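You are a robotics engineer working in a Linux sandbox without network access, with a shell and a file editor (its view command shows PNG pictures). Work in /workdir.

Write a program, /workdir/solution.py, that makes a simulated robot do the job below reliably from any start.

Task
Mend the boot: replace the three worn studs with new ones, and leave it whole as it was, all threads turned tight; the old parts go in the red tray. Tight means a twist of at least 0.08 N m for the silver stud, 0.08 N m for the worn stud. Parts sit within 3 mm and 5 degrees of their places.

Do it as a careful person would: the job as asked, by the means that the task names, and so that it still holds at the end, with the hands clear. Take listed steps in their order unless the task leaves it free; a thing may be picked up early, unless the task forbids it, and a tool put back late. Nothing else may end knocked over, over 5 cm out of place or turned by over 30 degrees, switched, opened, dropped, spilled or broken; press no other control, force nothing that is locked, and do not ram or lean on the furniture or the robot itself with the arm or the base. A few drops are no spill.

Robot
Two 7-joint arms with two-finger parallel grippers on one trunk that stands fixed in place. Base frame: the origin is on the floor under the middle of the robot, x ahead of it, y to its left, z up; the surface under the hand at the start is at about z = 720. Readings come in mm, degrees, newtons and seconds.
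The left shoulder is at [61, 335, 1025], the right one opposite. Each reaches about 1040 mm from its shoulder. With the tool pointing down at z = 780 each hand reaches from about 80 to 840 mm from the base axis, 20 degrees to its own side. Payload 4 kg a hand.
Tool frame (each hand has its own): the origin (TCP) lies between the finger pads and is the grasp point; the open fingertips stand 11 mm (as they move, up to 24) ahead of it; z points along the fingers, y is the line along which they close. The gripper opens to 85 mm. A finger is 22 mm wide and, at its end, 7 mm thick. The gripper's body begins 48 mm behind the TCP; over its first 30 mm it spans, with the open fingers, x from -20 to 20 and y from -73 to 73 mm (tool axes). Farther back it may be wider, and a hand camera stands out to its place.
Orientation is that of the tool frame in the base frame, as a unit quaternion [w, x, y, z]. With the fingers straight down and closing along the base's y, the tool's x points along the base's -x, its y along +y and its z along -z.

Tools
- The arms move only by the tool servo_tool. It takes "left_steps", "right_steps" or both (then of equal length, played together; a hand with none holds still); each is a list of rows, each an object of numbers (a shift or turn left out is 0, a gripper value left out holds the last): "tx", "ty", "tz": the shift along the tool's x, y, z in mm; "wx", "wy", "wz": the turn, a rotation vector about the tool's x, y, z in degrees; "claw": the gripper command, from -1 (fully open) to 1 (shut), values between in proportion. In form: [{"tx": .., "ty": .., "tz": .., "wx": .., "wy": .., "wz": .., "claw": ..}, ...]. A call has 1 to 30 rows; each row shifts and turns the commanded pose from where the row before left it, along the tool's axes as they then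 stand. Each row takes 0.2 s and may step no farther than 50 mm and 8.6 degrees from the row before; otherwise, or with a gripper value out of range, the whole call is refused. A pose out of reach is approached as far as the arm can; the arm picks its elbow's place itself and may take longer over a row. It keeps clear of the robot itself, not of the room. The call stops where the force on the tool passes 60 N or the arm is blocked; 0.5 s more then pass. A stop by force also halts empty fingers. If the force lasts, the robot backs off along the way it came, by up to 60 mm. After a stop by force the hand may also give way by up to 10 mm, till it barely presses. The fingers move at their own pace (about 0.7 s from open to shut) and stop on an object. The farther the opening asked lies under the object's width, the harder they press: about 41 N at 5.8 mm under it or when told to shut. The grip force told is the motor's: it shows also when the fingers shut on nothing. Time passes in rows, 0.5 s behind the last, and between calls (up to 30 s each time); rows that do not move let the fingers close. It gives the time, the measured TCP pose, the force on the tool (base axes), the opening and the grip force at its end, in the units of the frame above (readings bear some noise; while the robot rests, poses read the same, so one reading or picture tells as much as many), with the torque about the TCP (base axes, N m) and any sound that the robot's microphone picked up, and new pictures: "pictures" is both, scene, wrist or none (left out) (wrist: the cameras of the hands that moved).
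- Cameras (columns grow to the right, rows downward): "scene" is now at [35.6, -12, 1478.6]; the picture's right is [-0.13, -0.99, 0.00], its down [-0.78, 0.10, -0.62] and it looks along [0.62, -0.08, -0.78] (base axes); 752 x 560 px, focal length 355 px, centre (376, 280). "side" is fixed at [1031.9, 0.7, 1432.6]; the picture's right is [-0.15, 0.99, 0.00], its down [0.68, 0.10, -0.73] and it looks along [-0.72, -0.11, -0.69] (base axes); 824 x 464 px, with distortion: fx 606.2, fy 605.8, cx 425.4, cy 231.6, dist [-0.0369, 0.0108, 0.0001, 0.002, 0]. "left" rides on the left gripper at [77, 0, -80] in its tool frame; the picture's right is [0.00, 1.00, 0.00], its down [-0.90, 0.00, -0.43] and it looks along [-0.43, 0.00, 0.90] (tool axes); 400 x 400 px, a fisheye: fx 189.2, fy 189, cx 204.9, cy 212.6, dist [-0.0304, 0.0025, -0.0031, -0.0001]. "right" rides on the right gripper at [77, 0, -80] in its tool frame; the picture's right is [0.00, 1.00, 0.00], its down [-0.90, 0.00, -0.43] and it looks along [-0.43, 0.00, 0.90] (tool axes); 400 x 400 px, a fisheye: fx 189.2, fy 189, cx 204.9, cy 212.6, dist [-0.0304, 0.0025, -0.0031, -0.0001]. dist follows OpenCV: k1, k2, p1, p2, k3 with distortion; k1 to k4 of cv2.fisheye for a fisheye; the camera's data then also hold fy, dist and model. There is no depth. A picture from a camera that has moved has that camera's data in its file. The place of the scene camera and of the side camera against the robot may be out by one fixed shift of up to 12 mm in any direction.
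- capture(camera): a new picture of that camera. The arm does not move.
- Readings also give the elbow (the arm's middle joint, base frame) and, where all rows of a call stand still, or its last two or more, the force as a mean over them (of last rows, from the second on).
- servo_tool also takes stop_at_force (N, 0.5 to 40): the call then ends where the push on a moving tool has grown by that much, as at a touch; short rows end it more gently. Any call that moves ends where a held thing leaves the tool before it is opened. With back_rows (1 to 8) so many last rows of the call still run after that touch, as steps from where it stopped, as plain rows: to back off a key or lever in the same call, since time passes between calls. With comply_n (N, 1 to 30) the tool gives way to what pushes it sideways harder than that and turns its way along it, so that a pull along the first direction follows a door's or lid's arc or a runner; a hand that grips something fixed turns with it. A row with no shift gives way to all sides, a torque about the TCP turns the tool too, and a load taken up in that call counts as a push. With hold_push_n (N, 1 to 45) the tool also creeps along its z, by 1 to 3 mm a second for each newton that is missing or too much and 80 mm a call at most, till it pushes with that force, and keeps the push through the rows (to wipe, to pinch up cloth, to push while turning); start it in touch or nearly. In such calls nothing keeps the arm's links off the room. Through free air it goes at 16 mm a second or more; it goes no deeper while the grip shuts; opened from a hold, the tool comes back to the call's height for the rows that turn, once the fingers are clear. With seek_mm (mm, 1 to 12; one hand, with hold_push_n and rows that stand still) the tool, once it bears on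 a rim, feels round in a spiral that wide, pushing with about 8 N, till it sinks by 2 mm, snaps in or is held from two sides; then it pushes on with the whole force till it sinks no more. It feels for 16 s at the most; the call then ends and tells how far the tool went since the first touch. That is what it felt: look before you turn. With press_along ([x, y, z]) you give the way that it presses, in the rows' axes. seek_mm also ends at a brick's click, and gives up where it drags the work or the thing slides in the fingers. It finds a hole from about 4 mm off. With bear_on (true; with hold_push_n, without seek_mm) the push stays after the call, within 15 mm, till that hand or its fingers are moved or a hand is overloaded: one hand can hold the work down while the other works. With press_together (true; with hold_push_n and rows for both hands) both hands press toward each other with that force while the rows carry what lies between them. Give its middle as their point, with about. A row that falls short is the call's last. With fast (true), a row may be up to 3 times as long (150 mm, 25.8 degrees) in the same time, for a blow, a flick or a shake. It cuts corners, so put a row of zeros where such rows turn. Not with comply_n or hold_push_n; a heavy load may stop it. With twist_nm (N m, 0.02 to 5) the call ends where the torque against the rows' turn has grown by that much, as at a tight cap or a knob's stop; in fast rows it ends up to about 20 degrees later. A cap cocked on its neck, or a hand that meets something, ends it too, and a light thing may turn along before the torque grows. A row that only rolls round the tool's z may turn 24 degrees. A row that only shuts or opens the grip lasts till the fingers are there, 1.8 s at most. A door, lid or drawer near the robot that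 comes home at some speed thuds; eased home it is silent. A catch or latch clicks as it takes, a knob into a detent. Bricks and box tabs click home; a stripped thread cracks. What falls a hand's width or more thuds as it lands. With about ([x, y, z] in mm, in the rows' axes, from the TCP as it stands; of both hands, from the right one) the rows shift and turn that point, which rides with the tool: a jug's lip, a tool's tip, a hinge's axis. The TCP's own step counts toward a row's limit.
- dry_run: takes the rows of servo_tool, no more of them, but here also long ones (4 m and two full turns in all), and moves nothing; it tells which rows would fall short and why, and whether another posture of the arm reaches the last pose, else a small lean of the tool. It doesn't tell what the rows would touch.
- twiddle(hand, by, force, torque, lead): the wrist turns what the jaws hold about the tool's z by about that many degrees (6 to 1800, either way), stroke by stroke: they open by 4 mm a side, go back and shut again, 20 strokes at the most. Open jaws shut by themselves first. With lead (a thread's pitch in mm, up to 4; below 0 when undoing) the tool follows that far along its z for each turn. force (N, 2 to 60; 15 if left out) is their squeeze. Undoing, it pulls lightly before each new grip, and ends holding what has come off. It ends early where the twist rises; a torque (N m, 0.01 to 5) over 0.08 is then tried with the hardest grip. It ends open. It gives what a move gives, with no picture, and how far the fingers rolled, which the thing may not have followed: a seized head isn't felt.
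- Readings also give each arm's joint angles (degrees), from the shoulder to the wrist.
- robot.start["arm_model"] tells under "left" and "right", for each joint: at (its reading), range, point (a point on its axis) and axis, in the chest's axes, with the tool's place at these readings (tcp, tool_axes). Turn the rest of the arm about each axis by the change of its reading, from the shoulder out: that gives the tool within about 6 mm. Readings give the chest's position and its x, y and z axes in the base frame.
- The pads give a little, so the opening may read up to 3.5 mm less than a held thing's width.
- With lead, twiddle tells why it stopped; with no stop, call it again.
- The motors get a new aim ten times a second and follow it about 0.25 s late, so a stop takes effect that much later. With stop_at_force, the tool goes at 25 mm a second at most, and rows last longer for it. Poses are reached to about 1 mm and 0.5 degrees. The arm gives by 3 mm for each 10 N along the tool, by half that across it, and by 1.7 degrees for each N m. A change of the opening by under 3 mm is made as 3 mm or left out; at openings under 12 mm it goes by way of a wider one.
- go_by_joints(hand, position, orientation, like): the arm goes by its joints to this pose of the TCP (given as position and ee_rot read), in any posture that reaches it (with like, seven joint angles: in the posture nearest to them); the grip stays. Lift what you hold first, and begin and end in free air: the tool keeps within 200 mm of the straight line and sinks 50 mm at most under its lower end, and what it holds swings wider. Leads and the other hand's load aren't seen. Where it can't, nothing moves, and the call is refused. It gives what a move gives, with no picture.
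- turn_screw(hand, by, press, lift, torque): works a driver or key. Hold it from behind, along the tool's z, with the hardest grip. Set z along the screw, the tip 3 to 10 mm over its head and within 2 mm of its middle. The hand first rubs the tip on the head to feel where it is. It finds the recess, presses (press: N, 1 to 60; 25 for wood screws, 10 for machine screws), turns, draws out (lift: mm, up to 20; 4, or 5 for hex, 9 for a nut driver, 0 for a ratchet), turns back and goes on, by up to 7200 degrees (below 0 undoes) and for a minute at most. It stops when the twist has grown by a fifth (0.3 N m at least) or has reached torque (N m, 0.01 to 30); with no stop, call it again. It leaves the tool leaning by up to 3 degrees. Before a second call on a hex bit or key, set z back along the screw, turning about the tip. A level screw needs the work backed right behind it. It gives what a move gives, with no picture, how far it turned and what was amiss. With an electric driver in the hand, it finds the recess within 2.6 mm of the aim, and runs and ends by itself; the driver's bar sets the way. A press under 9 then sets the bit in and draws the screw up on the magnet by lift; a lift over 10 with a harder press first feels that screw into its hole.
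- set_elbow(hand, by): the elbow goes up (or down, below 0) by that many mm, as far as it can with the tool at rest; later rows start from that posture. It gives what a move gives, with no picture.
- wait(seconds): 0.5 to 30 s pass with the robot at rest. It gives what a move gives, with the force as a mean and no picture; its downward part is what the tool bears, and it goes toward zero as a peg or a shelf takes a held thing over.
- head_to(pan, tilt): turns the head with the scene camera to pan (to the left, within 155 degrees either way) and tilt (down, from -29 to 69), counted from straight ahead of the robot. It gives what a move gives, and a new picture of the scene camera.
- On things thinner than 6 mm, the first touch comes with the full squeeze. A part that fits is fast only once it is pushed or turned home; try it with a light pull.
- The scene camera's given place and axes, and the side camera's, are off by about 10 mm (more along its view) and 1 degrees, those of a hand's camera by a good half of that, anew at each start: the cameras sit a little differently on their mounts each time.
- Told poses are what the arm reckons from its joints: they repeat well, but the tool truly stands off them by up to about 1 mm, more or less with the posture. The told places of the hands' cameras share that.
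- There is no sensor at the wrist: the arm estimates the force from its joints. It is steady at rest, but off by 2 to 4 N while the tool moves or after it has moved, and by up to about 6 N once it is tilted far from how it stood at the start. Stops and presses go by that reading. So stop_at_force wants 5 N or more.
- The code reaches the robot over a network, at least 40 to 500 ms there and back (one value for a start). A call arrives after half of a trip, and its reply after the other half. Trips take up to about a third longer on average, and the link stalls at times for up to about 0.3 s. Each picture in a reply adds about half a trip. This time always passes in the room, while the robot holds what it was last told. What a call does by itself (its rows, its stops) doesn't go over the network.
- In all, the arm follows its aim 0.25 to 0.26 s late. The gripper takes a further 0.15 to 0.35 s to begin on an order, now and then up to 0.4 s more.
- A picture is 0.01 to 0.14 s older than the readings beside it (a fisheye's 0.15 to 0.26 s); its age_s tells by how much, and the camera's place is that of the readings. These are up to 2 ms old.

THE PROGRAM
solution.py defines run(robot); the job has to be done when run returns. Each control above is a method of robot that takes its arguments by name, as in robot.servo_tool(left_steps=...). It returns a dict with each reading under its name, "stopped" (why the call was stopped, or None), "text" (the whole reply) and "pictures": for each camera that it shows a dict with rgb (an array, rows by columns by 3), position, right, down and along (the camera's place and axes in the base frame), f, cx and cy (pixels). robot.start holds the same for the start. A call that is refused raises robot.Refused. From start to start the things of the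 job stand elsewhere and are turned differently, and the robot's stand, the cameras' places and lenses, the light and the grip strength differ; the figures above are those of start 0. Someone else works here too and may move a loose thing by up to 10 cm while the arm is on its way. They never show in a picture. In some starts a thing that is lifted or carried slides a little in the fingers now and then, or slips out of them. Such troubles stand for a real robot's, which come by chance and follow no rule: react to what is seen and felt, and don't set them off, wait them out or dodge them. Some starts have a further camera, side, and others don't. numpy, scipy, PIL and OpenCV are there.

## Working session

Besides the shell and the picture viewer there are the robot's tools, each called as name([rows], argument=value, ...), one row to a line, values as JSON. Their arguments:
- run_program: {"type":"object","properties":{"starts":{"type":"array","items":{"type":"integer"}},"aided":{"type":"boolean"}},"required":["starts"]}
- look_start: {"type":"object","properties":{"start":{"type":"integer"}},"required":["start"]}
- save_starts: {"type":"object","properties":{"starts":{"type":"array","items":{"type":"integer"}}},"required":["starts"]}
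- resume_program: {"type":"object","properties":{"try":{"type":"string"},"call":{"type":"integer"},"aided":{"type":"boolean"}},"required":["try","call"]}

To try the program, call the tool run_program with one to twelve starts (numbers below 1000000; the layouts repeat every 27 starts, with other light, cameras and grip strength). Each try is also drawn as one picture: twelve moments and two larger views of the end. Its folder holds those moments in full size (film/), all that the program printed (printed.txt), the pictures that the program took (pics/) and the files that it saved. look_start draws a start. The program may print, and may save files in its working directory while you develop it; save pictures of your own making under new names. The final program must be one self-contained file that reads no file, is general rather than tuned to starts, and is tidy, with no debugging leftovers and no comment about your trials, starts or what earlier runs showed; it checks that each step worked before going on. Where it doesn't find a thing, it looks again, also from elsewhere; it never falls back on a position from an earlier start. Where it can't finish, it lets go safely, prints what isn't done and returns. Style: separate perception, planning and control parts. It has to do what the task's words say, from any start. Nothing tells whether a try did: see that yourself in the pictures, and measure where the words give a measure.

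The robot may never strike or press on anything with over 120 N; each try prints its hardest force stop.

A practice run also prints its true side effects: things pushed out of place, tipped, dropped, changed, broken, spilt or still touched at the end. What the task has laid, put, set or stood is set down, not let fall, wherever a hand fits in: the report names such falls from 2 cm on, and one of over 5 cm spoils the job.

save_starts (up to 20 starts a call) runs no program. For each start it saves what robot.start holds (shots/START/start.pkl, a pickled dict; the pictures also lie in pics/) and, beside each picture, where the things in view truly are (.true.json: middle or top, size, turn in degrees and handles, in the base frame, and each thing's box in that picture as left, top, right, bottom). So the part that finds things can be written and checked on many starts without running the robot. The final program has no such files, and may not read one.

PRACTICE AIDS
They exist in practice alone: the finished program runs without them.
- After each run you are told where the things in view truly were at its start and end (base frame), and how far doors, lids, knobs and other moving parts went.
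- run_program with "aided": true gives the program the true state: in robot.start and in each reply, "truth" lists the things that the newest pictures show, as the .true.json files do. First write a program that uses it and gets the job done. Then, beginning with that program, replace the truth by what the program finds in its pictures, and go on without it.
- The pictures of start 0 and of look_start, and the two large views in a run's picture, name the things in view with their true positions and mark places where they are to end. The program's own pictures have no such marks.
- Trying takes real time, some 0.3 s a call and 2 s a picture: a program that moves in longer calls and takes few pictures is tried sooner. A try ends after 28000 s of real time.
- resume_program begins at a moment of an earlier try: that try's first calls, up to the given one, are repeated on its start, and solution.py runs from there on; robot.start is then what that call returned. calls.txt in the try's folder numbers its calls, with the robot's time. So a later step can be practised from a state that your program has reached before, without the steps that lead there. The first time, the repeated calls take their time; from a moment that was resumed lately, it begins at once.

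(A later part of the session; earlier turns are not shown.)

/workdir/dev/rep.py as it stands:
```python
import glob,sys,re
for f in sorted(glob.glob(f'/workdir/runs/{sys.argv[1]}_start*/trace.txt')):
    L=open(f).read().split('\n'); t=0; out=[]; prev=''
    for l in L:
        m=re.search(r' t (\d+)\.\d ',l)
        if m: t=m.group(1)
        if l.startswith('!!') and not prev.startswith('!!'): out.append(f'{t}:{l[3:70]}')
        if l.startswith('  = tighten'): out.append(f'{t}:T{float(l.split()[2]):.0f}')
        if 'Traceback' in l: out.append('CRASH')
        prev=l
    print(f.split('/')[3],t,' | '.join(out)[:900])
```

```bash
cd /workdir && python dev/rep.py 022; for s in 101 102 103 104 106 111; do echo "== $s"; grep -B13 -m1 "fingers shut to 0" runs/022_start$s/trace.txt | cut -c1-200 | grep -vE "^ >|^>> still" | sed 's/Mz [-0-9.]* //; s/J \[.*\]//'; done
```

```text
022_start100 1237 462:T1358 | 811:T1358 | 1183:T1360
022_start101 1290 436:T1359 | 784:T1359 | 834:pick the fingers shut to 0 mm, which is not a stud | 1241:T1360
022_start102 1437 434:T1358 | 451:still_there the stud is no longer where it was | 507:still_there the stud is no longer where it was | 587:pick the fingers shut to 0 mm, which is not a stud | 989:T1359 | 1389:T1359
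022_start103 1250 437:T1328 | 458:pick the fingers shut to 0 mm, which is not a stud | 845:T1360 | 1200:T1349
022_start104 1401 450:T1359 | 822:T1361 | 880:pick the fingers shut to 0 mm, which is not a stud | 1350:T1362
022_start105 1741 342:check_tray the tray is no longer where it was | 554:T1359 | 565:examine the new stud is not where it was seen | 636:still_there the stud is no longer where it was | 714:still_there the stud is no longer where it was | 785:still_there the stud is no longer where it was | 851:examine the new stud is not where it was seen | 1292:T1358 | 1681:T1358
022_start106 1731 524:T1297 | 1104:T1488 | 1164:pick the fingers shut to 0 mm, which is not a stud | 1674:T1358
022_start107 1438 421:T1358 | 901:T1539 | 933:lay_on_block the stud slipped out of the fingers | 1393:T1329
022_start108 1361 489:T1359 | 890:T1359 | 1301:T1360
022_start109 1195 427:T1360 | 769:T1360 | 1146:T1360
022_start110 1350 455:T1360 | 501:still_there the stud is no longer where it was | 918:T1359 | 1298:T1334
022_start111 1472 164:raise_stud the stud slipped out of the fingers | 583:T1329 | 948:T1360 | 980:pick the fingers shut to 0 mm, which is not a stud | 1422:T1359
== 101
  = fit_loose_stud new [661.6  29.1 860.6] h-90 t109 s1.14
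  = examine new [661.6  29.1 860.6] h-90 t109 s1.14
>> pick
  = plan_pick (np.float64(6.7), '[661.6  30.5 877.7] f90 lean0', 34)
  = plan_pick (np.float64(6.7), '[661.6  30.5 877.7] f-90 lean0', 34)
  . servo l 24  t 828.5 [661.3, 30.6, 908.1] F [0.0, -1.2, -0.9] g 33.1   
  = follow new [663.7  28.7 861.2] h-95 t109 s1.09
  . servo l 7 {'stop_at_force': 14} t 830.7 [661.9, 30.5, 881.6] F [0.1, 1.9, -1.0] g 33.1   
  . servo l 2  t 831.6 [661.9, 30.5, 881.0] F [-1.1, 1.4, -0.5] g 33.1   
  . servo l 2  t 832.6 [661.8, 30.4, 877.9] F [-0.1, 2.0, -0.4] g 33.1   
  . servo l 1  t 834.1 [661.8, 30.4, 877.9] F [-0.1, 2.0, -0.5] g 0.0   
!! pick the fingers shut to 0 mm, which is not a stud
== 102
  = plan_pick (np.float64(6.7), '[ 663.9 -104.6  877.4] f76 lean0', 34)
  = plan_pick (np.float64(8.4), '[ 661.9 -102.2  881. ] f-103 lean9', 34)
  . servo r 29  t 578.1 [663.7, -104.8, 907.8] F [-1.4, 0.1, -0.9] g 33.5   
  = follow new [ 664.4 -103.8  860.9] h-89 t114 s1.50
  . servo r 7 {'stop_at_force': 14} t 580.5 [663.5, -104.7, 881.3] F [-1.2, 0.3, 0.6] g 33.5   
  . servo r 2  t 581.5 [663.5, -104.6, 880.8] F [-1.0, 0.2, 0.6] g 33.5   
  . servo r 2  t 582.6 [663.5, -104.6, 880.8] F [-1.0, 0.1, 0.7] g 33.5   
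  . servo r 2  t 583.6 [664.4, -104.6, 879.4] F [-1.4, 0.2, 0.9] g 33.5   
  . servo r 2  t 584.7 [664.6, -104.7, 880.7] F [-1.3, -0.1, 0.2] g 33.5   
  . servo r 2  t 585.7 [663.8, -104.8, 877.3] F [-1.6, -0.1, 0.3] g 33.5   
  . servo r 1  t 587.2 [663.8, -104.8, 877.3] F [-1.5, -0.1, 0.4] g 0.0   
!! pick the fingers shut to 0 mm, which is not a stud
== 103
  . servo r 15  t 449.8 [669.4, -173.4, 919.6] F [-1.1, 0.4, -0.2] g 35.5   
  = fit_loose_stud new [ 662.1 -159.3  860.2] h102 t113 s1.20
  = examine new [ 662.1 -159.3  860.2] h102 t113 s1.20
>> pick
  = plan_pick (np.float64(6.7), '[ 662.4 -160.7  877.7] f102 lean0', 34)
  . servo r 4  t 452.8 [662.2, -160.9, 907.6] F [-0.8, 0.5, 0.0] g 35.5   
  = follow new [ 660.4 -159.8  861.1] h112 t113 s1.03
  . servo r 7 {'stop_at_force': 14} t 454.9 [662.4, -160.5, 881.5] F [-1.0, 1.7, -0.5] g 35.5   
  . servo r 2  t 455.9 [662.2, -160.5, 880.5] F [-1.3, 1.8, -0.3] g 35.5   
  . servo r 2  t 456.8 [662.3, -160.6, 877.4] F [-1.0, 1.4, -0.2] g 35.5   
  . servo r 1  t 458.0 [662.2, -160.6, 877.5] F [-0.6, 1.5, -0.1] g 0.0   
!! pick the fingers shut to 0 mm, which is not a stud
== 104
  = plan_pick (np.float64(6.7), '[662.9  25.4 878.1] f80 lean0', 34)
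  = plan_pick (np.float64(6.7), '[662.9  25.4 878.1] f-100 lean0', 34)
  . servo l 25  t 870.3 [662.8, 25.7, 907.0] F [-0.8, -1.5, 2.0] g 33.2   
  = follow new [661.8  20.7 861.6] h-119 t112 s1.10
  . servo l 7 {'stop_at_force': 14} t 872.9 [662.9, 25.5, 880.5] F [-0.5, -0.7, 1.4] g 33.2   
  . servo l 2  t 874.0 [662.9, 25.2, 879.9] F [-0.3, -0.7, 1.4] g 33.2   
  . servo l 2  t 875.2 [662.9, 25.2, 879.9] F [-0.3, -0.8, 1.7] g 33.2   
  . servo l 2  t 876.4 [662.9, 26.2, 881.1] F [-1.4, -0.4, 0.8] g 33.2   
  . servo l 2  t 877.5 [662.8, 25.1, 881.0] F [-1.4, -0.7, 0.9] g 33.2   
  . servo l 2  t 878.7 [662.9, 26.0, 877.9] F [-1.9, -0.3, 1.9] g 33.2   
  . servo l 1  t 880.4 [662.7, 25.8, 878.0] F [-0.4, -1.4, 1.4] g 0.0   
!! pick the fingers shut to 0 mm, which is not a stud
== 106
  = fit_loose_stud new [660.6  77.7 860.3] h-99 t112 s1.11
  = examine new [660.6  77.7 860.3] h-99 t112 s1.11
>> pick
  = plan_pick (np.float64(7.3), '[660.3  75.9 879.2] f81 lean10', 34)
  = plan_pick (np.float64(6.7), '[660.8  79.1 877.7] f-99 lean0', 34)
  . servo l 25  t 1156.7 [660.8, 78.9, 908.5] F [-0.4, 1.1, 0.9] g 33.1   
  = follow new [659.2  76.6 861.2] h-123 t112 s1.10
  . servo l 7 {'stop_at_force': 14} t 1159.9 [660.7, 79.3, 881.3] F [-1.8, 0.3, -0.6] g 33.1   
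  . servo l 2  t 1161.3 [661.0, 79.0, 880.9] F [-1.1, -0.2, 0.0] g 33.1   
  . servo l 2  t 1162.7 [661.1, 79.2, 878.3] F [-0.7, 1.1, 0.4] g 33.1   
  . servo l 1  t 1164.5 [660.8, 79.1, 878.4] F [-0.7, 0.9, 0.4] g 0.0   
!! pick the fingers shut to 0 mm, which is not a stud
== 111
>> pick
  = plan_pick (np.float64(6.8), '[ 590.3 -452.3  877.4] f-101 lean0', 34)
  . servo r 27  t 971.3 [590.2, -451.9, 908.1] F [-1.2, -1.1, 1.1] g 32.9   
  = follow new [ 590.5 -450.2  860.9] h-99 t113 s1.45
  . servo r 7 {'stop_at_force': 14} t 973.7 [589.9, -452.1, 881.9] F [-1.4, -1.0, 1.8] g 32.9   
  . servo r 2  t 974.8 [589.8, -452.2, 880.7] F [-0.9, -0.2, 1.3] g 32.9   
  . servo r 2  t 976.0 [589.9, -452.3, 880.7] F [-0.9, -0.2, 1.4] g 32.9   
  . servo r 2  t 977.1 [589.9, -452.3, 880.7] F [-0.8, -0.3, 1.4] g 32.9   
  . servo r 2  t 978.4 [591.1, -451.8, 880.4] F [-1.0, -0.6, 1.4] g 32.9   
  . servo r 2  t 979.5 [590.5, -452.6, 877.2] F [-0.7, -0.3, 1.4] g 32.9   
  . servo r 1  t 980.8 [590.6, -452.5, 877.4] F [-0.8, -0.3, 1.4] g 0.0   
!! pick the fingers shut to 0 mm, which is not a stud
```

```bash
cd /workdir; ls; ls src dev; wc -l src/*.py; cat build.sh
```

```text
build.sh
dev
m1.png
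m2.png
pics
runs
shots
solution.py
src
src_v19
src_v21
start0
summ.py
dev:
base.py
cal0.py
cam.py
d16.py
d20.py
data.py
ds
ds.py
ed.py
hook_data.py
hook_data2.py
hook_drop.py
hook_log.py
hook_trace.py
l0.txt
l1.txt
land.pkl
lib.py
mk_ds.py
mk_land.py
mont.py
names.py
rep.py
synth.py
t_boot0.py
t_cal.py
t_ch2.py
t_change.py
t_chroma.py
t_find.py
t_kind.py
t_kind2.py
t_land.py
t_miss.py
t_near.py
t_near2.py
t_new.py
t_pick.py
t_rust.py
t_search.py
t_seat.py
t_sock.py
t_sock2.py
t_stud.py
t_tray.py
x_reach.py

src:
00_head.py
10_geometry.py
20_view.py
22_boot.py
24_stud.py
26_search.py
30_room.py
34_plans.py
40_arm.py
44_skills.py
48_rig.py
50_job.py
   62 src/00_head.py
  123 src/10_geometry.py
   92 src/20_view.py
  137 src/22_boot.py
  226 src/24_stud.py
  173 src/26_search.py
  227 src/30_room.py
  255 src/34_plans.py
  136 src/40_arm.py
  166 src/44_skills.py
  196 src/48_rig.py
  289 src/50_job.py
 2082 total
#!/bin/bash
# build.sh [hook files...]: joins src/*.py into lib.py, and lib.py plus hooks into solution.py
cd /workdir
python - "$@" <<'P'
import glob,sys
s='\n\n\n'.join(open(f).read().strip('\n') for f in sorted(glob.glob('src/*.py')))+'\n'
open('dev/lib.py','w').write(s)
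if sys.argv[1:]!=['lib']:
    open('solution.py','w').write(s+''.join('\n\n'+open(f).read() for f in sys.argv[1:]))
P
```

```bash
cd /workdir; cat src/26_search.py src/30_room.py
```

```text
# ======================================================================================================
# Perception: searching the bench
# ======================================================================================================

def redness(view):
    image = blur(np.log(view.rgb[..., 0] + 6) - np.log(view.rgb[..., 1] + 6), 0.6)
    return image - np.median(image[view.layer(open_part) > 0])


def small_spots(image):
    disc = cv2.getStructuringElement(cv2.MORPH_ELLIPSE, (17, 17))
    return blur(cv2.morphologyEx(blur(image, 1.0), cv2.MORPH_TOPHAT, disc), 1.5)


def grey_spots(view):
    return small_spots(view.layer(blueness)) * cv2.erode(view.layer(not_black), np.ones((3, 3)))


def dark_spots(view):
    return 0.3 * small_spots(view.layer(darkness))


def rusty_spots(view):
    return 3 * small_spots(view.layer(rustiness).clip(-0.01, 0.12))


def log_colour(view):
    return blur(np.log(view.rgb + 20), 0.7)


def past_boot(view, boot, points):
    """Which points the view shows without the boot in between."""
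    sole = drawn((200, 400), SOLE * (1.04, 1.15) + (200, 100))
    free = view.shows(points)
    for z in boot.p[2] - np.array([0, 40, 80]):
        share = np.maximum((z - points[..., 2:]) / (view.camera.p[2] - points[..., 2:]), 0)
        crossing = boot.local(points + share * (view.camera.p - points))[..., :2] + (200, 100)
        free &= (lookup(sole, crossing) < 0.5) | (share[..., 0] == 0)
    return free


def bench_grid(bench, cell, border):
    """Places on and round the board, in rows and columns along the block's axes."""
    x, y, half_x, half_y = BOARD
    return bench.block(grid(np.arange(x - half_x - border, x + half_x + border, cell),
                            np.arange(y - half_y - border, y + half_y + border, cell)))


def local_median(image):
    return (cv2.medianBlur((image * 200 + 128).clip(0, 255).astype(np.uint8), 21) - np.float32(128)) / 200


def change_since(earlier, view, places, height):
    """How much places `height` above the ground differ from what the nearest earlier picture shows behind them."""
    old = min(earlier, key=lambda old: length(old.camera.p - view.camera.p))
    ground = places + (places - view.camera.p) * height / (view.camera.p[2] - places[..., 2:])
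    shown = (view.shows(places) & old.shows(ground))[..., None]
    change = (view.sample(view.layer(log_colour), places) - old.sample(old.layer(log_colour), ground)) * shown
    return (np.abs(change - local_median(change)) * shown - 0.05).max(2).clip(0, 0.2) / 0.2


def spot_studs(views, bench, kind, earlier=()):
    """Places where a loose stud of this kind may lie, the likeliest first: (strength, place).

    What was not there in the earlier pictures counts for more.
    """
    cell, height = 3.0, 10.0
    places = bench_grid(bench, cell, 260)
    ground = np.full(places.shape[:2], bench.table, np.float32)
    for outline, top in bench.surfaces():
        drawn(None, (bench.block.local(outline) - bench.block.local(places[0, 0]))[:, :2] / cell, top, ground)
    places[..., 2] = ground + height
    weights = [past_boot(view, bench.boot, places) * (1.6 / view.pixel_size(places)).clip(max=1.2) ** 4 for view in views]

    def mean(measure):
        return (sum(weight * measure(view) for view, weight in zip(views, weights)) / (sum(weights) + 0.25)).astype(np.float32)

    def spots(make):
        return mean(lambda view: view.sample(view.layer(make), places))

    strength = spots(rusty_spots) if kind == 'worn' else np.where(ground < bench.boot.p[2] - 1, spots(grey_spots), spots(dark_spots))
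    changed = np.zeros_like(strength)
    if earlier:
        changed = blur(mean(lambda view: change_since(earlier, view, places, height)), 1.5)
        changed = np.maximum(changed - 3 * local_median(changed), 0)
    strength += 0.06 * changed
    peaks = (strength == ndimage.maximum_filter(strength, 7)) & (strength > 0.04)
    found = [(value * bench.likelihood(place, change), place - 1.5 * UP)
             for value, change, place in zip(strength[peaks], changed[peaks], places[peaks])]
    return sorted(found, key=lambda spot: -spot[0])


def find_studs(views, bench, kind, white, earlier, count=8):
    """The loose studs of this kind that the pictures may show, the likeliest first: (weight, stud)."""
    found = []
    for strength, place in spot_studs(views, bench, kind, earlier)[:count]:
        clear = [view for view in views if past_boot(view, bench.boot, place + at_height(ring(10, 6), 0)).all()]
        stud = Stud(kind, place)
        if clear:
            nearest = sorted(clear, key=lambda view: view.pixel_size(place))[:3]
            fitted = StudFit(nearest, kind, place, bench).search(4.5)
            if fitted.score > 0.5 and kind_by_colour(nearest, fitted, white) == kind:
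                stud = fitted
        if strength > 0.02 and not bench.in_socket(stud.middle):
            in_the_way = stud.score > 1 and bench.on_sole(stud.middle)
            found.append((strength * np.clip(stud.score, 0.2, 1.2) * (3 if in_the_way else 1), stud))
    return sorted(found, key=lambda pair: -pair[0])


def sole_white(views, boot):
    """The blueness that white has in this camera's pictures."""
    bare = boot(np.vstack([grid(np.arange(50, 80, 5), np.arange(-12, 13, 6)).reshape(-1, 2),
                           grid(np.arange(-130, -85, 5), [-3, 3]).reshape(-1, 2)]))
    return np.median(np.concatenate([view.sample(view.layer(blueness), bare)[view.shows(bare)] for view in views]))


def kind_by_colour(views, stud, white):
    """'new' for a grey thing, 'worn' for a rusty brown one and None for any other."""
    blues, rusts = [], []
    for view in views:
        points = stud.middle + np.vstack([ring(radius) for radius in (2, 3.5, 5, 6)]) @ view.camera.R[:, :2].T
        lit = view.sample(view.layer(not_black), points) > 0.5
        blues.append(np.percentile(view.sample(view.layer(blueness), points[lit] if lit.sum() > 10 else points), 80))
        rusts.append(np.median(view.sample(view.layer(rustiness), points)))
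    blue, rust = max(blues) - white, np.mean(rusts)
    return 'new' if -0.13 < blue < 0.2 and rust < 0.05 else 'worn' if -0.55 < blue < -0.1 and rust > 0.02 else None


def find_tray(views, bench):
    """The pose of the red tray's underside, or None if the pictures do not show all of it."""
    cell = 1.5
    places = at_height(bench_grid(bench, cell, 150), bench.table + BOARD_TOP + TRAY_RIM)
    red = seen = 0
    for view in views:
        weights = past_boot(view, bench.boot, places) / view.pixel_size(places) ** 4
        red += weights * (view.sample(view.layer(redness), places) > 0.35)
        seen += weights
    labels, count = ndimage.label(ndimage.binary_opening(ndimage.binary_fill_holes(red > 0.8 * seen), iterations=2))
    for label in range(1, count + 1):
        middle, size, yaw = cv2.minAreaRect(places[labels == label][:, :2].astype(np.float32))
        excess = np.sort(size)[::-1] - 2 * np.array(TRAY_HALF)
        if -9 < excess.min() and excess.max() < 18:
            return Pose.flat(*middle, bench.height_under_tray(middle), yaw + 90 * (size[1] > size[0]))
    return None


def tray_contents(view, tray):
    """The places of the things that lie in the tray, or None if the tray is not where it was."""
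    cell = 1.0
    places = tray(at_height(grid(*[np.arange(-half + 8, half - 7, cell) for half in TRAY_HALF]), TRAY_FLOOR + 8))
    shown, red = view.shows(places), view.sample(view.layer(redness), places)
    if shown.mean() < 0.25 or (red[shown] > 0.25).mean() < 0.6:
        return None
    things = ndimage.binary_opening(shown & (red < 0.5 * np.median(red[shown])), iterations=3)
    labels, count = ndimage.label(things)
    found = []
    for label in range(1, count + 1):
        blob = places[labels == label]
        blob = blob[np.argsort(blob @ np.linalg.svd(blob - blob.mean(0), full_matrices=False)[2][0])]
        found += [part.mean(0) for part in np.array_split(blob, max(1, round(len(blob) * cell ** 2 / 330)))]
    return found


def brownness(views, boot, white):
    """For each socket, how much browner than the sole the stud in it looks."""
    total = weight = 0
    studs = boot(SOCKETS)[:, None] + at_height(ring(3.5, 8), 11)
    for view in views:
        from_above = view.camera.p[2] > boot.p[2] + 150
        weights = from_above * view.shows(studs).all(1) / view.pixel_size(studs[:, 0]) ** 2
        total += weights * (white - view.sample(view.layer(blueness), studs).mean(1))
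        weight += weights
    return total / (weight + 1e-6)
# ======================================================================================================
# Planning: what stands where, what the arm can reach and the ways there
# ======================================================================================================

@dataclass
class Bench:
    """What is known of the work place. The boot's pose is that of its sole, the block's that of its top."""
    table: float
    boot: Pose
    block: Pose
    tray: Pose = None
    loose: list = field(default_factory=list)       # the studs that lie about
    vacant: list = field(default_factory=list)      # the sockets without a stud

    @classmethod
    def about(cls, boot):
        """The bench as it may be expected round a boot."""
        return cls(boot.p[2] - SOLE_TOP, boot, boot * Pose.flat(*BLOCK_FROM_BOOT, BLOCK_TOP - SOLE_TOP, 0))

    def socket(self, index):
        return self.boot(SOCKETS[index])

    def forget(self, place):
        self.loose = [stud for stud in self.loose if apart(stud.middle, place) > 15]

    @property
    def board(self):
        return self.block(box(*BOARD))

    def surfaces(self):
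        """The level tops that a stud may lie on, as (outline, height), lowest first."""
        tops = [(self.board, self.table + BOARD_TOP)]
        if self.tray:
            tops.append((self.tray(box(0, 0, *TRAY_HALF)), self.tray.p[2] + TRAY_FLOOR))
        return tops + [(self.boot(box(*PLATE)), self.table + PLATE_TOP),
                       (self.block(box(*BLOCK)), self.block.p[2]), (self.boot(SOLE), self.boot.p[2])]

    def solids(self, without=None):
        """All obstacles as upright prisms (outline, height), but for the stud at `without`."""
        prisms = self.surfaces() + [(self.boot(SOLE * (1.03, 1.1)), self.boot.p[2])]
        if self.tray:
            (a, b), half = TRAY_HALF, TRAY_WALL / 2
            walls = [box(s * (a - half), 0, half, b) for s in (-1, 1)] + [box(0, s * (b - half), a, half) for s in (-1, 1)]
            prisms += [(self.tray(wall), self.tray.p[2] + TRAY_RIM) for wall in walls]
        studs = [(place, 10, place[2] + 17) for place in self.boot(SOCKETS)]
        studs += [(stud.middle, 12, stud.middle[2] + 12) for stud in self.loose]
        return prisms + [(place[:2] + ring(radius), top) for place, radius, top in studs
                         if without is None or apart(place, without) > 12]

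    def height_at(self, place):
        return max([self.table] + [top for outline, top in self.surfaces() if inside(outline, place) >= 0 and top < place[2] + 20])

    def on_sole(self, place):
        return place[2] > self.boot.p[2] - 20

    def on_block(self, place):
        return inside(self.block(box(*BLOCK)), place) >= 0

    def in_hole(self, stud):
        return stud.tilt < 10 and apart(self.block(HOLES), stud.middle).min() < 0.5

    def in_tray(self, place):
        return self.tray is not None and inside(self.tray(box(0, 0, *TRAY_HALF)), place) > -3

    def in_socket(self, place):
        return apart(self.boot(np.delete(SOCKETS, self.vacant, axis=0)), place).min() < 12

    def likelihood(self, place, change):
        """How likely a spot in a picture is a loose stud, going by its place and by how much that has changed."""
        if self.in_socket(place):
            return 0.0
        if self.in_tray(place) or inside(self.boot(box(*PLATE)), place) > -3 and not self.on_sole(place):
            return max(0.2, 2 * change)
        return max(1 / (1 + (min(inside(self.board, place), 0) / 80) ** 2), 2 * change)

    def height_under_tray(self, middle):
        return self.table + BOARD_TOP * (inside(self.board, middle) > 0)


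def inside(outline, place):
    """How far a place lies inside an outline; below 0 outside."""
    return cv2.pointPolygonTest(outline[:, :2].astype(np.float32), (float(place[0]), float(place[1])), True)


class Room:
    """Distances to the obstacles on the bench."""
    SIZE = 1000

    def __init__(self, bench, without=None):
        self.floor = bench.table
        self.corner = bench.boot.p[:2] - self.SIZE / 2
        self.layers = []
        free = np.ones((self.SIZE, self.SIZE), np.uint8)
        prisms = sorted(bench.solids(without), key=lambda prism: -prism[1])
        for top, group in itertools.groupby(prisms, key=lambda prism: round(prism[1])):
            for outline, _ in group:
                drawn(None, outline[:, :2] - self.corner, 0, free)
            self.layers.append((top, cv2.distanceTransform(free, cv2.DIST_L2, 5)))
        self.top = self.layers[0][0]

    def distance(self, points, above=-np.inf):
        """From points to the nearest obstacle that is higher than `above`."""
        cells = np.clip(points[..., :2] - self.corner + 0.5, 0, self.SIZE - 1).astype(int)
        z = points[..., 2]
        nearest = z - self.floor if self.floor > above else np.full(z.shape, 1000.0)
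        for top, aside in self.layers:
            if top > above:
                nearest = np.minimum(nearest, np.hypot(aside[cells[..., 1], cells[..., 0]], np.maximum(z - top, 0)))
        return nearest

    def in_sight(self, eye, target, size=10.0):
        along = np.arange(3 * size, length(eye - target), 5.0)
        return self.distance(target + along[:, None] * unit(eye - target)).min() > size


@functools.lru_cache
def hand_balls(gap):
    """Balls (x, y, z, radius) in tool axes that mark the skin of the gripper, its camera and the wrist."""
    points = []
    for part in gripper_parts(gap):
        lower, upper = part[:4], part[4:]
        spacing = 6 if lower[0, 2] > 0 else 13
        for share in np.linspace(0, 1, math.ceil((lower[0, 2] - upper[0, 2]) / spacing) + 1):
            corners = lower + share * (upper - lower)
            points += [*corners, *(corners[[0, 1, 2]] + corners[[2, 3, 3]]) / 2]
    points += itertools.product((-54, -40), (-17, 0, 17), (-84, -104, -123))
    balls = [(*point, 0) for point in points] + [(84, 0, -94, 26), (50, 0, -105, 22)]
    balls += [(47, y, -162, 30) for y in (-25, 25)]
    return np.array(balls + [(0, 0, z, 46) for z in np.linspace(-125, -WRIST_TO_TCP, 7)])


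class Linkage:
    """The reach of one arm, reckoned with its elbow up."""
    ROLL_LIMIT = 160.0

    def __init__(self, shoulder):
        self.shoulder = np.array(shoulder, float)

    def outward(self, place):
        return azimuth(np.asarray(place)[:2] - self.shoulder[:2])

    @staticmethod
    def wrist(pose):
        return pose.p - WRIST_TO_TCP * pose.z

    def stretch(self, pose):
        return length(self.wrist(pose) - self.shoulder)

    def strain(self, places):
        """The stretch that it takes to have the fingertips at all of these places with the hand upright."""
        return max(self.stretch(Pose(place + FINGERTIP * UP, pointing(0))) for place in places)

    def elbow(self, pose):
        along = unit(self.wrist(pose) - self.shoulder)
        span = min(self.stretch(pose), UPPER_ARM + FOREARM - 1)
        foot = (span ** 2 + UPPER_ARM ** 2 - FOREARM ** 2) / (2 * span)
        return self.shoulder + foot * along + math.sqrt(max(UPPER_ARM ** 2 - foot ** 2, 0)) * unit(UP - along[2] * along)

    def wrist_angles(self, pose):
        """The wrist's three angles: the forearm's twist, the bend, and the roll (0: camera facing outward)."""
        elbow = self.elbow(pose)
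        forearm = unit(self.wrist(pose) - elbow)
        hinge = unit(np.cross(elbow - self.shoulder, forearm))
        twist = azimuth((pose.z @ np.cross(hinge, forearm), pose.z @ hinge))
        return twist, angle_between(forearm, pose.z), azimuth(forearm @ pose.R)

    def roll(self, pose):
        return self.wrist_angles(pose)[2]

    def joints(self, pose):
        """About the joint angles of a right arm with the tool pointing down at this pose."""
        upper, fore = self.elbow(pose) - self.shoulder, self.wrist(pose) - self.elbow(pose)
        _, bend, roll = self.wrist_angles(pose)
        return np.array([self.outward(pose.p), angle_between(upper, UP), 0, angle_between(upper, fore), 0, bend, roll])

    def reaches(self, pose):
        twist, bend, roll = self.wrist_angles(pose)
        return self.stretch(pose) <= REACH and abs(twist) < 130 and 30 < bend < 110 and abs(roll) <= self.ROLL_LIMIT

    def within_reach(self, pose, about=None):
        """The pose, leaned as far as it takes to keep both the elbow and the wrist from going straight."""
        too_far = self.stretch(pose) > REACH
        axis = level(self.outward(pose.p) + (-90 if too_far else 90))
        for lean in range(0, 50, 2):
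            leaned = pose.turned(lean * axis, about)
            twist, bend, _ = self.wrist_angles(leaned)
            if self.stretch(leaned) <= REACH if too_far else bend > 30 and abs(twist) < 130:
                break
        return leaned

    def clearance(self, room, poses, gap, above=-np.inf):
        """The least distance of the hand and the forearm from the obstacles, over all poses."""
        balls = hand_balls(math.ceil(gap))
        shares = np.linspace(0.15, 0.9, 6)[:, None]
        centres = np.array([np.vstack([pose(balls[:, :3]), self.wrist(pose) * (1 - shares) + self.elbow(pose) * shares])
                            for pose in poses])
        return (room.distance(centres, above) - np.r_[balls[:, 3], np.full(len(shares), 46)]).min()

    def column(self, pose, z):
        """The poses from this one straight up to the height z, kept within reach."""
        rise = max(z - pose.p[2], 0)
        return [self.within_reach(pose.shifted(height * UP)) for height in np.linspace(0, rise, math.ceil(rise / 30) + 1)]

    def glide(self, start, goal):
        """Poses along the straight line to the goal, turning the way round that the wrist allows."""
        (swing, facing), (goal_swing, goal_facing) = swing_and_facing(start.R), swing_and_facing(goal.R)
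        roll_change = self.roll(goal) - self.roll(start)
        turn = roll_change + wrap(goal_facing - facing - roll_change)
        count = max(1, math.ceil(length(goal.p - start.p) / 40), math.ceil(math.hypot(turn, length(goal_swing - swing)) / 8))
        return [self.within_reach(Pose(start.p + share * (goal.p - start.p),
                                       spin(swing + share * (goal_swing - swing)) @ pointing(facing + share * turn)))
                for share in np.linspace(0, 1, count + 1)]

    def route(self, room, start, goal, gap, margin=18.0):
        """A way up, across and down, as low as the obstacles allow: a list of legs."""
        if self.clearance(room, [goal], gap) < 0.5:
            raise Trouble('there is no room for the hand at the next pose')
        margin = min([margin] + [0.9 * self.clearance(room, [end], gap) for end in (start, goal)])
        lowest = max(start.p[2], goal.p[2])
        for z in (None, *np.arange(lowest, max(lowest, room.top) + 160, 20)):
            up, down = ([end] if z is None else self.column(end, z) for end in (start, goal))
            across = self.glide(up[-1], down[-1])
            dense = [Pose((a.p + b.p) / 2, a.R) for a, b in zip(across, across[1:])] + across
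            needed = margin if length(up[-1].p - down[-1].p) < 30 else max(margin, 15)
            if self.clearance(room, dense, gap) >= max(needed, 4):
                return [leg for leg in (up[1:], across[1:], down[-2::-1]) if leg]
        raise Trouble('there is no free way to the next pose')
```

```bash
cd /workdir; cat src/48_rig.py src/50_job.py
```

```text
# ======================================================================================================
# Control: both arms, and taking the hand's camera where something is to be seen
# ======================================================================================================

BOOT_MATCH = 0.5                    # the least score of the sole's match
SURE, SURE_ON_SOLE = 0.8, 1.4       # the least scores of a stud's fit to near pictures


class Rig:
    """The robot at the bench. It works with one arm at a time and keeps `bench` up to date."""

    def __init__(self, robot):
        self.robot = robot
        self.arms = [Arm(robot, 'right'), Arm(robot, 'left')]
        self.arm, self.bench = self.arms[0], None
        self.views, self.white = [], None       # the pictures of the last survey, and how they show white
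        self.outset, self.first_views = None, []    # the bench as it was expected, and as it was first seen
        self.attempt = 0                        # a repeated attempt looks from other places

    # ---- the arms

    def park(self, arm):
        if not arm.parked:
            arm.rise((self.bench.table if self.bench else TABLE_ABOUT) + 260)
            place = at_height(arm.linkage.shoulder + (390, math.copysign(185, arm.linkage.shoulder[1]), 0), 1020)
            arm.swing_to(Pose(place, pointing(arm.linkage.outward(place))))
            arm.parked = True

    def nearest_arm(self, *places):
        """The arm in use if it reaches the places upright, else the one that comes nearest to that."""
        if self.arm.mount is not None and self.arm.linkage.strain(places) < REACH - 5:
            return self.arm
        return min(self.arms, key=lambda arm: arm.linkage.strain(places) - 15 * (arm is self.arm))

    def use(self, arm):
        """Makes this the working arm, with the other out of its way and its camera measured."""
        for other in self.arms:
            if other is not arm:
                self.park(other)
        self.arm = arm
        if arm.mount is None and self.views:
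            self.measure_camera([self.look_from(pose_over_boot(arm.linkage, self.bench))])

    def go(self, pose, gap=None, without=None):
        self.arm.travel(Room(self.bench, without), pose, gap)

    def hover(self, pose, height, gap=None, without=None):
        self.go(self.arm.linkage.column(pose, pose.p[2] + height)[-1], gap, without)

    # ---- taking pictures

    def look_from(self, pose, gap=None):
        self.go(pose, gap)
        return self.arm.look()

    def look_round(self, target, rolls, **how):
        """Near pictures of a place from several sides, starting with the side the wrist is turned to."""
        arm = self.arm
        rolls = np.sort(rolls)[::-1 if arm.joints[6] > 0 else 1] + (0, 35, -35)[self.attempt % 3]
        gap = None if arm.holding else 36
        poses = poses_round(arm.linkage, Room(self.bench, target), target, gap or arm.gap, rolls, **how)
        if not poses:
            raise Trouble('there is no way to look at a place from near by')
        return [self.look_from(pose, gap) for pose in poses]

    def first_looks(self):
        """Pictures that may show the boot: from the head, turned this way and that, then from the hands."""
        yield View(self.robot.start['pictures']['scene'])
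        for pan in (0, -35, 35):
            yield View(self.robot.head_to(pan=pan, tilt=50)['pictures']['scene'])
        for arm, aside in itertools.product(self.arms, (450, 150)):
            self.use(arm)
            spot = np.array([550, math.copysign(aside, arm.linkage.shoulder[1]), 1150])
            arm.move(arm.linkage.glide(arm.aim, pose_to_view(arm.linkage, spot)))
            yield arm.look()

    # ---- the bench as a whole

    def find_bench(self):
        """Finds the boot, and with it about where the rest stands."""
        self.views = self.first_views = []
        for arm in self.arms:
            arm.mount = None
            self.park(arm)
        for view in self.first_looks():
            score, boot = search_boot(view, TABLE_ABOUT + SOLE_TOP)
            if score > BOOT_MATCH:
                self.bench = Bench.about(boot)
                self.use(self.nearest_arm(self.bench.block.p))
                score, boot = search_boot(self.look_from(pose_over_boot(self.arm.linkage, self.bench)), boot.p[2])
                if score > BOOT_MATCH:
                    self.bench, self.outset = Bench.about(boot), Bench.about(boot)
                    return
                self.park(self.arm)
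        raise Trouble('the boot is not to be seen')

    def measure_camera(self, far_views):
        """Finds the error of the working hand's camera from the block's holes; returns all pictures used."""
        arm, bench = self.arm, self.bench
        views = far_views + self.look_round(bench.block.p, (-120, -40, 40, 120), nearest=85)
        bench.block, mount = fit_block(views, bench.block)
        if not self.views:
            rise = self.feel_block(views) - bench.block.p[2]
            bench.table, bench.boot = bench.table + rise, bench.boot.shifted(rise * UP)
            bench.block, mount = fit_block(views, bench.block.shifted(rise * UP))
        arm.mount, arm.white = mount, sole_white(far_views, bench.boot)
        return views

    def feel_block(self, views):
        """The height of the block's top, found by touching a bare part of it with the fingertips."""
        arm = self.arm
        things = [place for strength, place in spot_studs(views, self.bench, 'new') if strength > 0.15]
        pose, opening = plan_touch(arm.linkage, self.bench, things, arm.joints[6])
        self.go(pose.shifted(30 * UP), opening)
        touch_down(arm, pose, early=14, late=20)
        height = lowest_tip(arm.pose, arm.gap) - 0.2
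        arm.rise(arm.pose.p[2] + 35)
        return height

    def survey(self):
        """Looks over the whole board, and notes where the boot, the block and the tray are."""
        arm, bench = self.arm, self.bench
        views = [self.look_from(pose_over_boot(arm.linkage, self.outset), None if arm.holding else FULLY_OPEN)]
        shift = 45 * level(135 * self.attempt) * (self.attempt % 3 == 2)
        views += [self.look_from(pose) for pose in survey_poses(arm.linkage, self.outset, shift)]
        first_views = self.first_views or list(views)
        if arm.mount is None:
            views = self.measure_camera(views)
        score, boot = search_boot(views[0], bench.boot.p[2])
        if score < BOOT_MATCH:
            raise Trouble('the boot is not to be seen')
        bench.boot = boot
        bench.block = fit_block(views, bench.block, arm.mount)[0]
        bench.tray = find_tray(views, bench) or bench.tray
        self.views, self.first_views, self.white = views, first_views, arm.white

    def candidates(self, kind):
        """The loose studs of this kind that the last survey may show: (weight, stud)."""
        earlier = [] if self.first_views[0] is self.views[0] else self.first_views
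        return find_studs(self.views, self.bench, kind, self.white, earlier)

    # ---- single things

    def examine(self, kind, place):
        """The loose stud at a place, seen from near by."""
        bench = self.bench
        views = self.look_round(place, (-55, 55) if bench.on_block(place) else (-100, 0, 100))
        if bench.on_block(place):
            bench.block = fit_block(views, bench.block, self.arm.mount)[0]
        stud = fit_loose_stud(views, kind, place, bench)
        bench.forget(place)
        if stud.score < SURE or kind_by_colour(views, stud, self.arm.white) != kind or bench.in_socket(stud.middle):
            raise Trouble(f'the {kind} stud is not where it was seen')
        bench.loose.append(stud)
        return stud

    def still_there(self, stud):
        """The stud as the hand sees it from where it hovers."""
        now = StudFit([self.arm.look()], stud.kind, stud.middle, self.bench).follow(stud)
        if now.score < 0.55 * stud.score or apart(now.middle, stud.middle) > 3.5:
            raise Trouble('the stud is no longer where it was')
        return now

    def look_in_tray(self):
        """Notes anew where the tray stands, and returns the places of what lies in it."""
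        bench = self.bench
        if bench.tray is None:
            raise Trouble('the red tray is not to be seen')
        view, = self.look_round(bench.tray.p + TRAY_RIM * UP, (0,), nearest=85, aheads=(85, 110))
        tray = find_tray([view], bench)
        taken = tray and tray_contents(view, tray)
        if taken is None:
            raise Trouble('the tray is no longer where it was')
        bench.tray = tray
        bench.loose = [stud for stud in bench.loose if not bench.in_tray(stud.middle)] + [Stud('worn', at) for at in taken]
        return taken

    def check_tray(self):
        if tray_contents(self.arm.look(), self.bench.tray) is None:
            raise Trouble('the tray is no longer where it was')

    def inspect_socket(self, index):
        """Looks at a socket from near by and notes its place. Returns the stud in it, or None if it is empty."""
        bench = self.bench
        place = bench.socket(index)
        views = self.look_round(place + 5 * UP, (-60, 60), nearest=55)
        stud, foot = None, empty_socket(views, place)
        if foot is None:
            stud = fit_seated_stud(views, 'worn', place, bench, 4.5)
            foot = stud.pose.p
            if stud.score < SURE_ON_SOLE or kind_by_colour(views, stud, self.arm.white) == 'new':
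                stud, foot = fit_seated_stud(views, 'new', place, bench, 1.5), place
                if stud.score < 0.4:
                    raise Trouble('it is not clear what is in the socket')
        bench.boot = bench.boot.shifted(at_height(foot - place, 0))
        return stud
# ======================================================================================================
# The job
# ======================================================================================================

BROWN = 0.12        # the least brownness of a worn stud in the sole
PATIENCE = 9        # the most setbacks in one chore


class Job:
    """The steps of the job, what is left of it, and what to do after a setback."""

    def __init__(self, robot):
        self.rig = Rig(robot)
        self.sockets = {}           # for each socket with a worn stud at first: 'worn', 'open', 'started' or 'done'
        self.strays = 0             # how many worn studs are neither in the boot nor in the tray
        self.standing = None        # where a new stud stands in the block
        self.candidates = []        # the loose new studs that the last survey may show
        self.tried = []             # the places of the studs that were gone for
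        self.failed_grasps = []

    @property
    def arm(self):
        return self.rig.arm

    @property
    def bench(self):
        return self.rig.bench

    # ---- loose studs

    def take_stock(self):
        self.rig.survey()
        self.bench.vacant = [index for index, state in self.sockets.items() if state == 'open']
        self.candidates = self.rig.candidates('new')
        self.bench.loose = [stud for _, stud in self.candidates[:WORN_STUDS + 1] if stud.score > SURE]

    def next_of(self, candidates, kind):
        """Takes the likeliest stud off a list and returns its place; each vain try there counts against it."""
        if not candidates:
            raise Trouble(f'no loose {kind} stud is to be seen')
        weights = [weight * 0.4 ** sum(apart(stud.middle, place) < 12 for place in self.tried) for weight, stud in candidates]
        self.tried.append(candidates.pop(np.argmax(weights))[1].middle)
        return self.tried[-1]

    def gripped(self, stud):
        """Notes how a stud sits in the fingers that have just shut on it."""
        held = self.arm.pose.inverse() * stud.pose
        self.arm.load = Stud.at(stud.kind, held.shifted((0, -held(SHAPES[stud.kind].middle)[1], 0)))
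        self.bench.forget(stud.middle)

    def pick(self, stud, bound_for):
        """Grips a loose stud, with the arm that has the best grasp and can take it where it is bound."""
        plans = {arm: plan_pick(arm.linkage, self.bench, stud, self.failed_grasps) for arm in self.rig.arms
                 if arm is self.arm or arm.linkage.strain([bound_for]) < REACH + 50}
        arm = min(plans, key=lambda arm: plans[arm][0] + 2 * (arm is not self.arm) if plans[arm] else np.inf)
        if not plans[arm]:
            raise Trouble('there is no room to grip the stud')
        _, pose, opening = plans[arm]
        self.rig.use(arm)
        self.failed_grasps.append(pose)
        self.rig.hover(pose, 30, opening, stud.middle)
        self.rig.still_there(stud)
        descend(arm, pose)
        take(arm, least=11)
        self.failed_grasps.pop()
        self.gripped(stud)

    def lay_on_block(self):
        """Lays the held stud on the block; returns its place there."""
        arm, held, bench = self.arm, self.arm.load, self.bench
        raiser = min(self.rig.arms, key=lambda arm: arm.linkage.strain([bench.block.p]))
        pose = plan_laying(arm.linkage, raiser.linkage, bench, held.pose)
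        self.rig.hover(pose, 25)
        touch_down(arm, pose)
        check_held(arm)
        place = arm.pose(held.middle)
        let_go(arm, RAISE_OPENING)
        return place

    def raise_stud(self, stud):
        """Takes a stud that lies flat on the block and stands it in a hole; returns its place there."""
        rig, arm, ground = self.rig, self.arm, self.bench.block.p[2]
        rig.go(raising_grasp(stud.pose, ground).shifted(25 * UP), RAISE_OPENING, stud.middle)
        stud = rig.still_there(stud)
        rise = skim_down(arm, raising_grasp(stud.pose, ground))
        take(arm)
        self.gripped(Stud.at('new', resting('new', stud.middle, azimuth(-arm.pose.z), 90, ground + rise)))
        arm.rise(arm.pose.p[2] + 30)
        check_held(arm)
        pose, hole = plan_standing(arm.linkage, self.bench, arm.load.pose, azimuth(arm.pose.z))
        rig.go(pose.shifted(20 * UP))
        stand_in_hole(arm, pose)
        return hole + 6 * UP

    def stand_new_stud(self):
        """Brings a new stud to stand in the block."""
        rig, bench = self.rig, self.bench
        place = self.lay_on_block() if self.arm.load else self.next_of(self.candidates, 'new')
        for _ in range(6):
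            rig.use(rig.nearest_arm(place, bench.block.p))
            stud = rig.examine('new', place)
            if bench.in_hole(stud):
                self.standing = stud.middle
                return
            raisers = [arm for arm in rig.arms if can_raise(arm.linkage, bench, stud)]
            if raisers:
                rig.use(min(raisers, key=lambda arm: arm.linkage.strain([place])))
                place = self.raise_stud(stud)
            else:
                self.pick(stud, bench.block.p)
                place = self.lay_on_block()
        raise Trouble('the new stud will not stand in the block')

    def put_in_tray(self):
        rig, arm = self.rig, self.arm
        pose, opening = plan_drop(arm.linkage, self.bench, arm.load.pose, rig.look_in_tray())
        rig.hover(pose, 40)
        rig.check_tray()
        arm.move([pose.shifted(30 * UP), None])
        touch_down(arm, pose)
        check_held(arm)
        rig.check_tray()
        let_go(arm, opening)
        self.strays -= 1

    def count_strays(self):
        taken_out = sum(state != 'worn' for state in self.sockets.values())
        self.strays = max(taken_out - len(self.rig.look_in_tray()), 0)

    def clear_stray(self):
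        """Takes a worn stud that is in the hand, or has got away, to the tray."""
        rig, bench = self.rig, self.bench
        if not self.arm.load:
            self.count_strays()
            if not self.strays:
                return
            place = self.next_of([pair for pair in rig.candidates('worn') if not bench.in_tray(pair[1].middle)], 'worn')
            rig.use(rig.nearest_arm(place, bench.tray.p))
            self.pick(rig.examine('worn', place), bench.tray.p)
        self.put_in_tray()

    # ---- the sockets

    def reach_stud(self, turning, stud, way):
        """Brings the open fingers round the stud in a socket; returns their facing."""
        facing = turning.first(stud.heading + 90, way)
        self.rig.hover(turning.grip(facing), 30, turning.OPENING, turning.foot)
        descend(self.arm, turning.grip(facing))
        return facing

    def remove_worn(self, index, turning, stud):
        unscrew(self.arm, turning, self.reach_stud(turning, stud, 1))
        self.arm.load = turning.stud_at_mouth('worn')
        self.sockets[index] = 'open'
        self.strays += 1
        self.put_in_tray()

    def bring_new(self, index, turning):
        """Takes the stud that stands in the block and starts it in a socket; returns the fingers' facing."""
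        rig, arm, grip_height = self.rig, self.arm, 1.5
        place, self.standing = self.standing, None
        stud = rig.examine('new', place)
        if not self.bench.in_hole(stud):
            raise Trouble('the new stud no longer stands in the block')
        pose, opening = plan_lifting(arm.linkage, self.bench, stud, turning, grip_height)
        rig.go(pose.shifted(30 * UP), opening, stud.middle)
        descend(arm, pose)
        take(arm, most=FLATS + 1)
        self.gripped(stud)
        self.sockets[index] = 'started'
        rig.hover(turning.grip(turning.high), 40)
        rig.go(turning.grip(turning.high, grip_height + PIN_LENGTH + SLIDE + 4), without=turning.foot)
        return start_thread(arm, turning, grip_height)

    def resume_new(self, turning, stud):
        """Sees to it that the new stud left in a socket sits in the thread; returns the fingers' facing."""
        arm = self.arm
        facing = self.reach_stud(turning, stud, -1)
        take(arm)
        if not comes_free(arm, turning, facing):
            return facing
        arm.load = turning.stud_at_mouth('new')
        self.rig.go(turning.grip(turning.high, SLIDE + 6), without=turning.foot)
        return start_thread(arm, turning, 2.5 - PIN_LENGTH)

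    def advance(self, index):
        """Takes the work on a socket one step on, going by what is seen there."""
        rig, bench, state = self.rig, self.bench, self.sockets[index]
        if self.arm.load or self.standing is None and state != 'started':
            self.stand_new_stud()
        places = [bench.socket(index) + 10 * UP, bench.block.p]
        if state == 'worn' and bench.tray:
            places.append(bench.tray.p)
        rig.use(rig.nearest_arm(*places))
        stud = rig.inspect_socket(index)
        turning = plan_turning(self.arm.linkage, bench, bench.socket(index))
        if stud and stud.kind == 'worn':
            self.remove_worn(index, turning, stud)
        elif stud and state == 'worn':
            raise Trouble('it is not clear what is in the socket')
        elif not stud and (state == 'worn' or self.standing is None):
            self.strays += state == 'worn'
            self.sockets[index] = 'open'
            raise Trouble('a stud has left its socket')
        else:
            facing = self.resume_new(turning, stud) if stud else self.bring_new(index, turning)
            self.arm.load = None
            tighten(self.arm, turning, facing)
            self.arm.rise(self.arm.pose.p[2] + 35)
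            self.sockets[index] = 'done'

    # ---- the whole

    def begin(self):
        """Finds the things, and the sockets with worn studs, the nearest first."""
        self.rig.find_bench()
        self.take_stock()
        worn = np.argsort(brownness(self.rig.views, self.bench.boot, self.rig.white))[-WORN_STUDS:].tolist()
        self.sockets = dict.fromkeys(sorted(worn, key=lambda index: self.arm.linkage.strain([self.bench.socket(index)])), 'worn')

    def review(self):
        """Looks the finished work over, and notes what is amiss."""
        self.take_stock()
        for index in np.flatnonzero(brownness(self.rig.views, self.bench.boot, self.rig.white) > BROWN).tolist():
            self.sockets[index] = 'worn'
        self.count_strays()

    def chores(self):
        """What is left to do: 'begin', 'stray', or sockets by their index. What is in the hand comes first."""
        if not self.sockets:
            return ['begin']
        sockets = [index for index, state in self.sockets.items() if state != 'done']
        if self.arm.load:
            return ['stray'] if self.arm.load.kind == 'worn' else sockets
        return ['stray'] * bool(self.strays) + sockets

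    def recover(self, chore):
        """Gets the hand clear after a setback and looks again; with a stud in it, only every other time."""
        self.arm.back_off()
        if not self.arm.load:
            self.rig.park(self.arm)
        if chore not in ('begin', 'review') and not (self.arm.load and self.rig.attempt % 2):
            self.take_stock()

    def work(self):
        """Does chore after chore, and turns to another one where setbacks pile up."""
        steps = {'begin': self.begin, 'review': self.review, 'stray': self.clear_stray}
        setbacks, upset, reviewed = Counter(), False, False
        while self.chores() or not reviewed:
            chore = min(self.chores() or ['review'], key=lambda chore: setbacks[chore] // 3)
            if setbacks[chore] >= PATIENCE:
                break
            self.rig.attempt = setbacks[chore]
            try:
                if upset:
                    upset = False
                    self.recover(chore)
                    continue
                steps.get(chore, functools.partial(self.advance, chore))()
                reviewed = chore == 'review'
            except Exception as trouble:
                print(f'Setback: {trouble}.')
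                setbacks[chore] += 1
                upset = True

    def end(self):
        """Sets down what the hand still holds, takes both arms out of the way and tells what is not done."""
        try:
            if not self.arm.parked:
                self.arm.back_off()
            if self.arm.load:
                self.lay_on_block()
        except Exception as trouble:
            print(f'The last stud could not be set down: {trouble}.')
        for arm in self.rig.arms:
            self.rig.park(arm)
        if not self.sockets:
            print('Not done: the things were not found, so no stud is changed.')
        for index, state in self.sockets.items():
            if state != 'done':
                print(f'Not done: socket {index + 1} has no tight new stud.')
        if self.strays:
            print(f'Not done: worn studs missing from the tray: {self.strays}.')


def run(robot):
    job = Job(robot)
    job.work()
    job.end()
```

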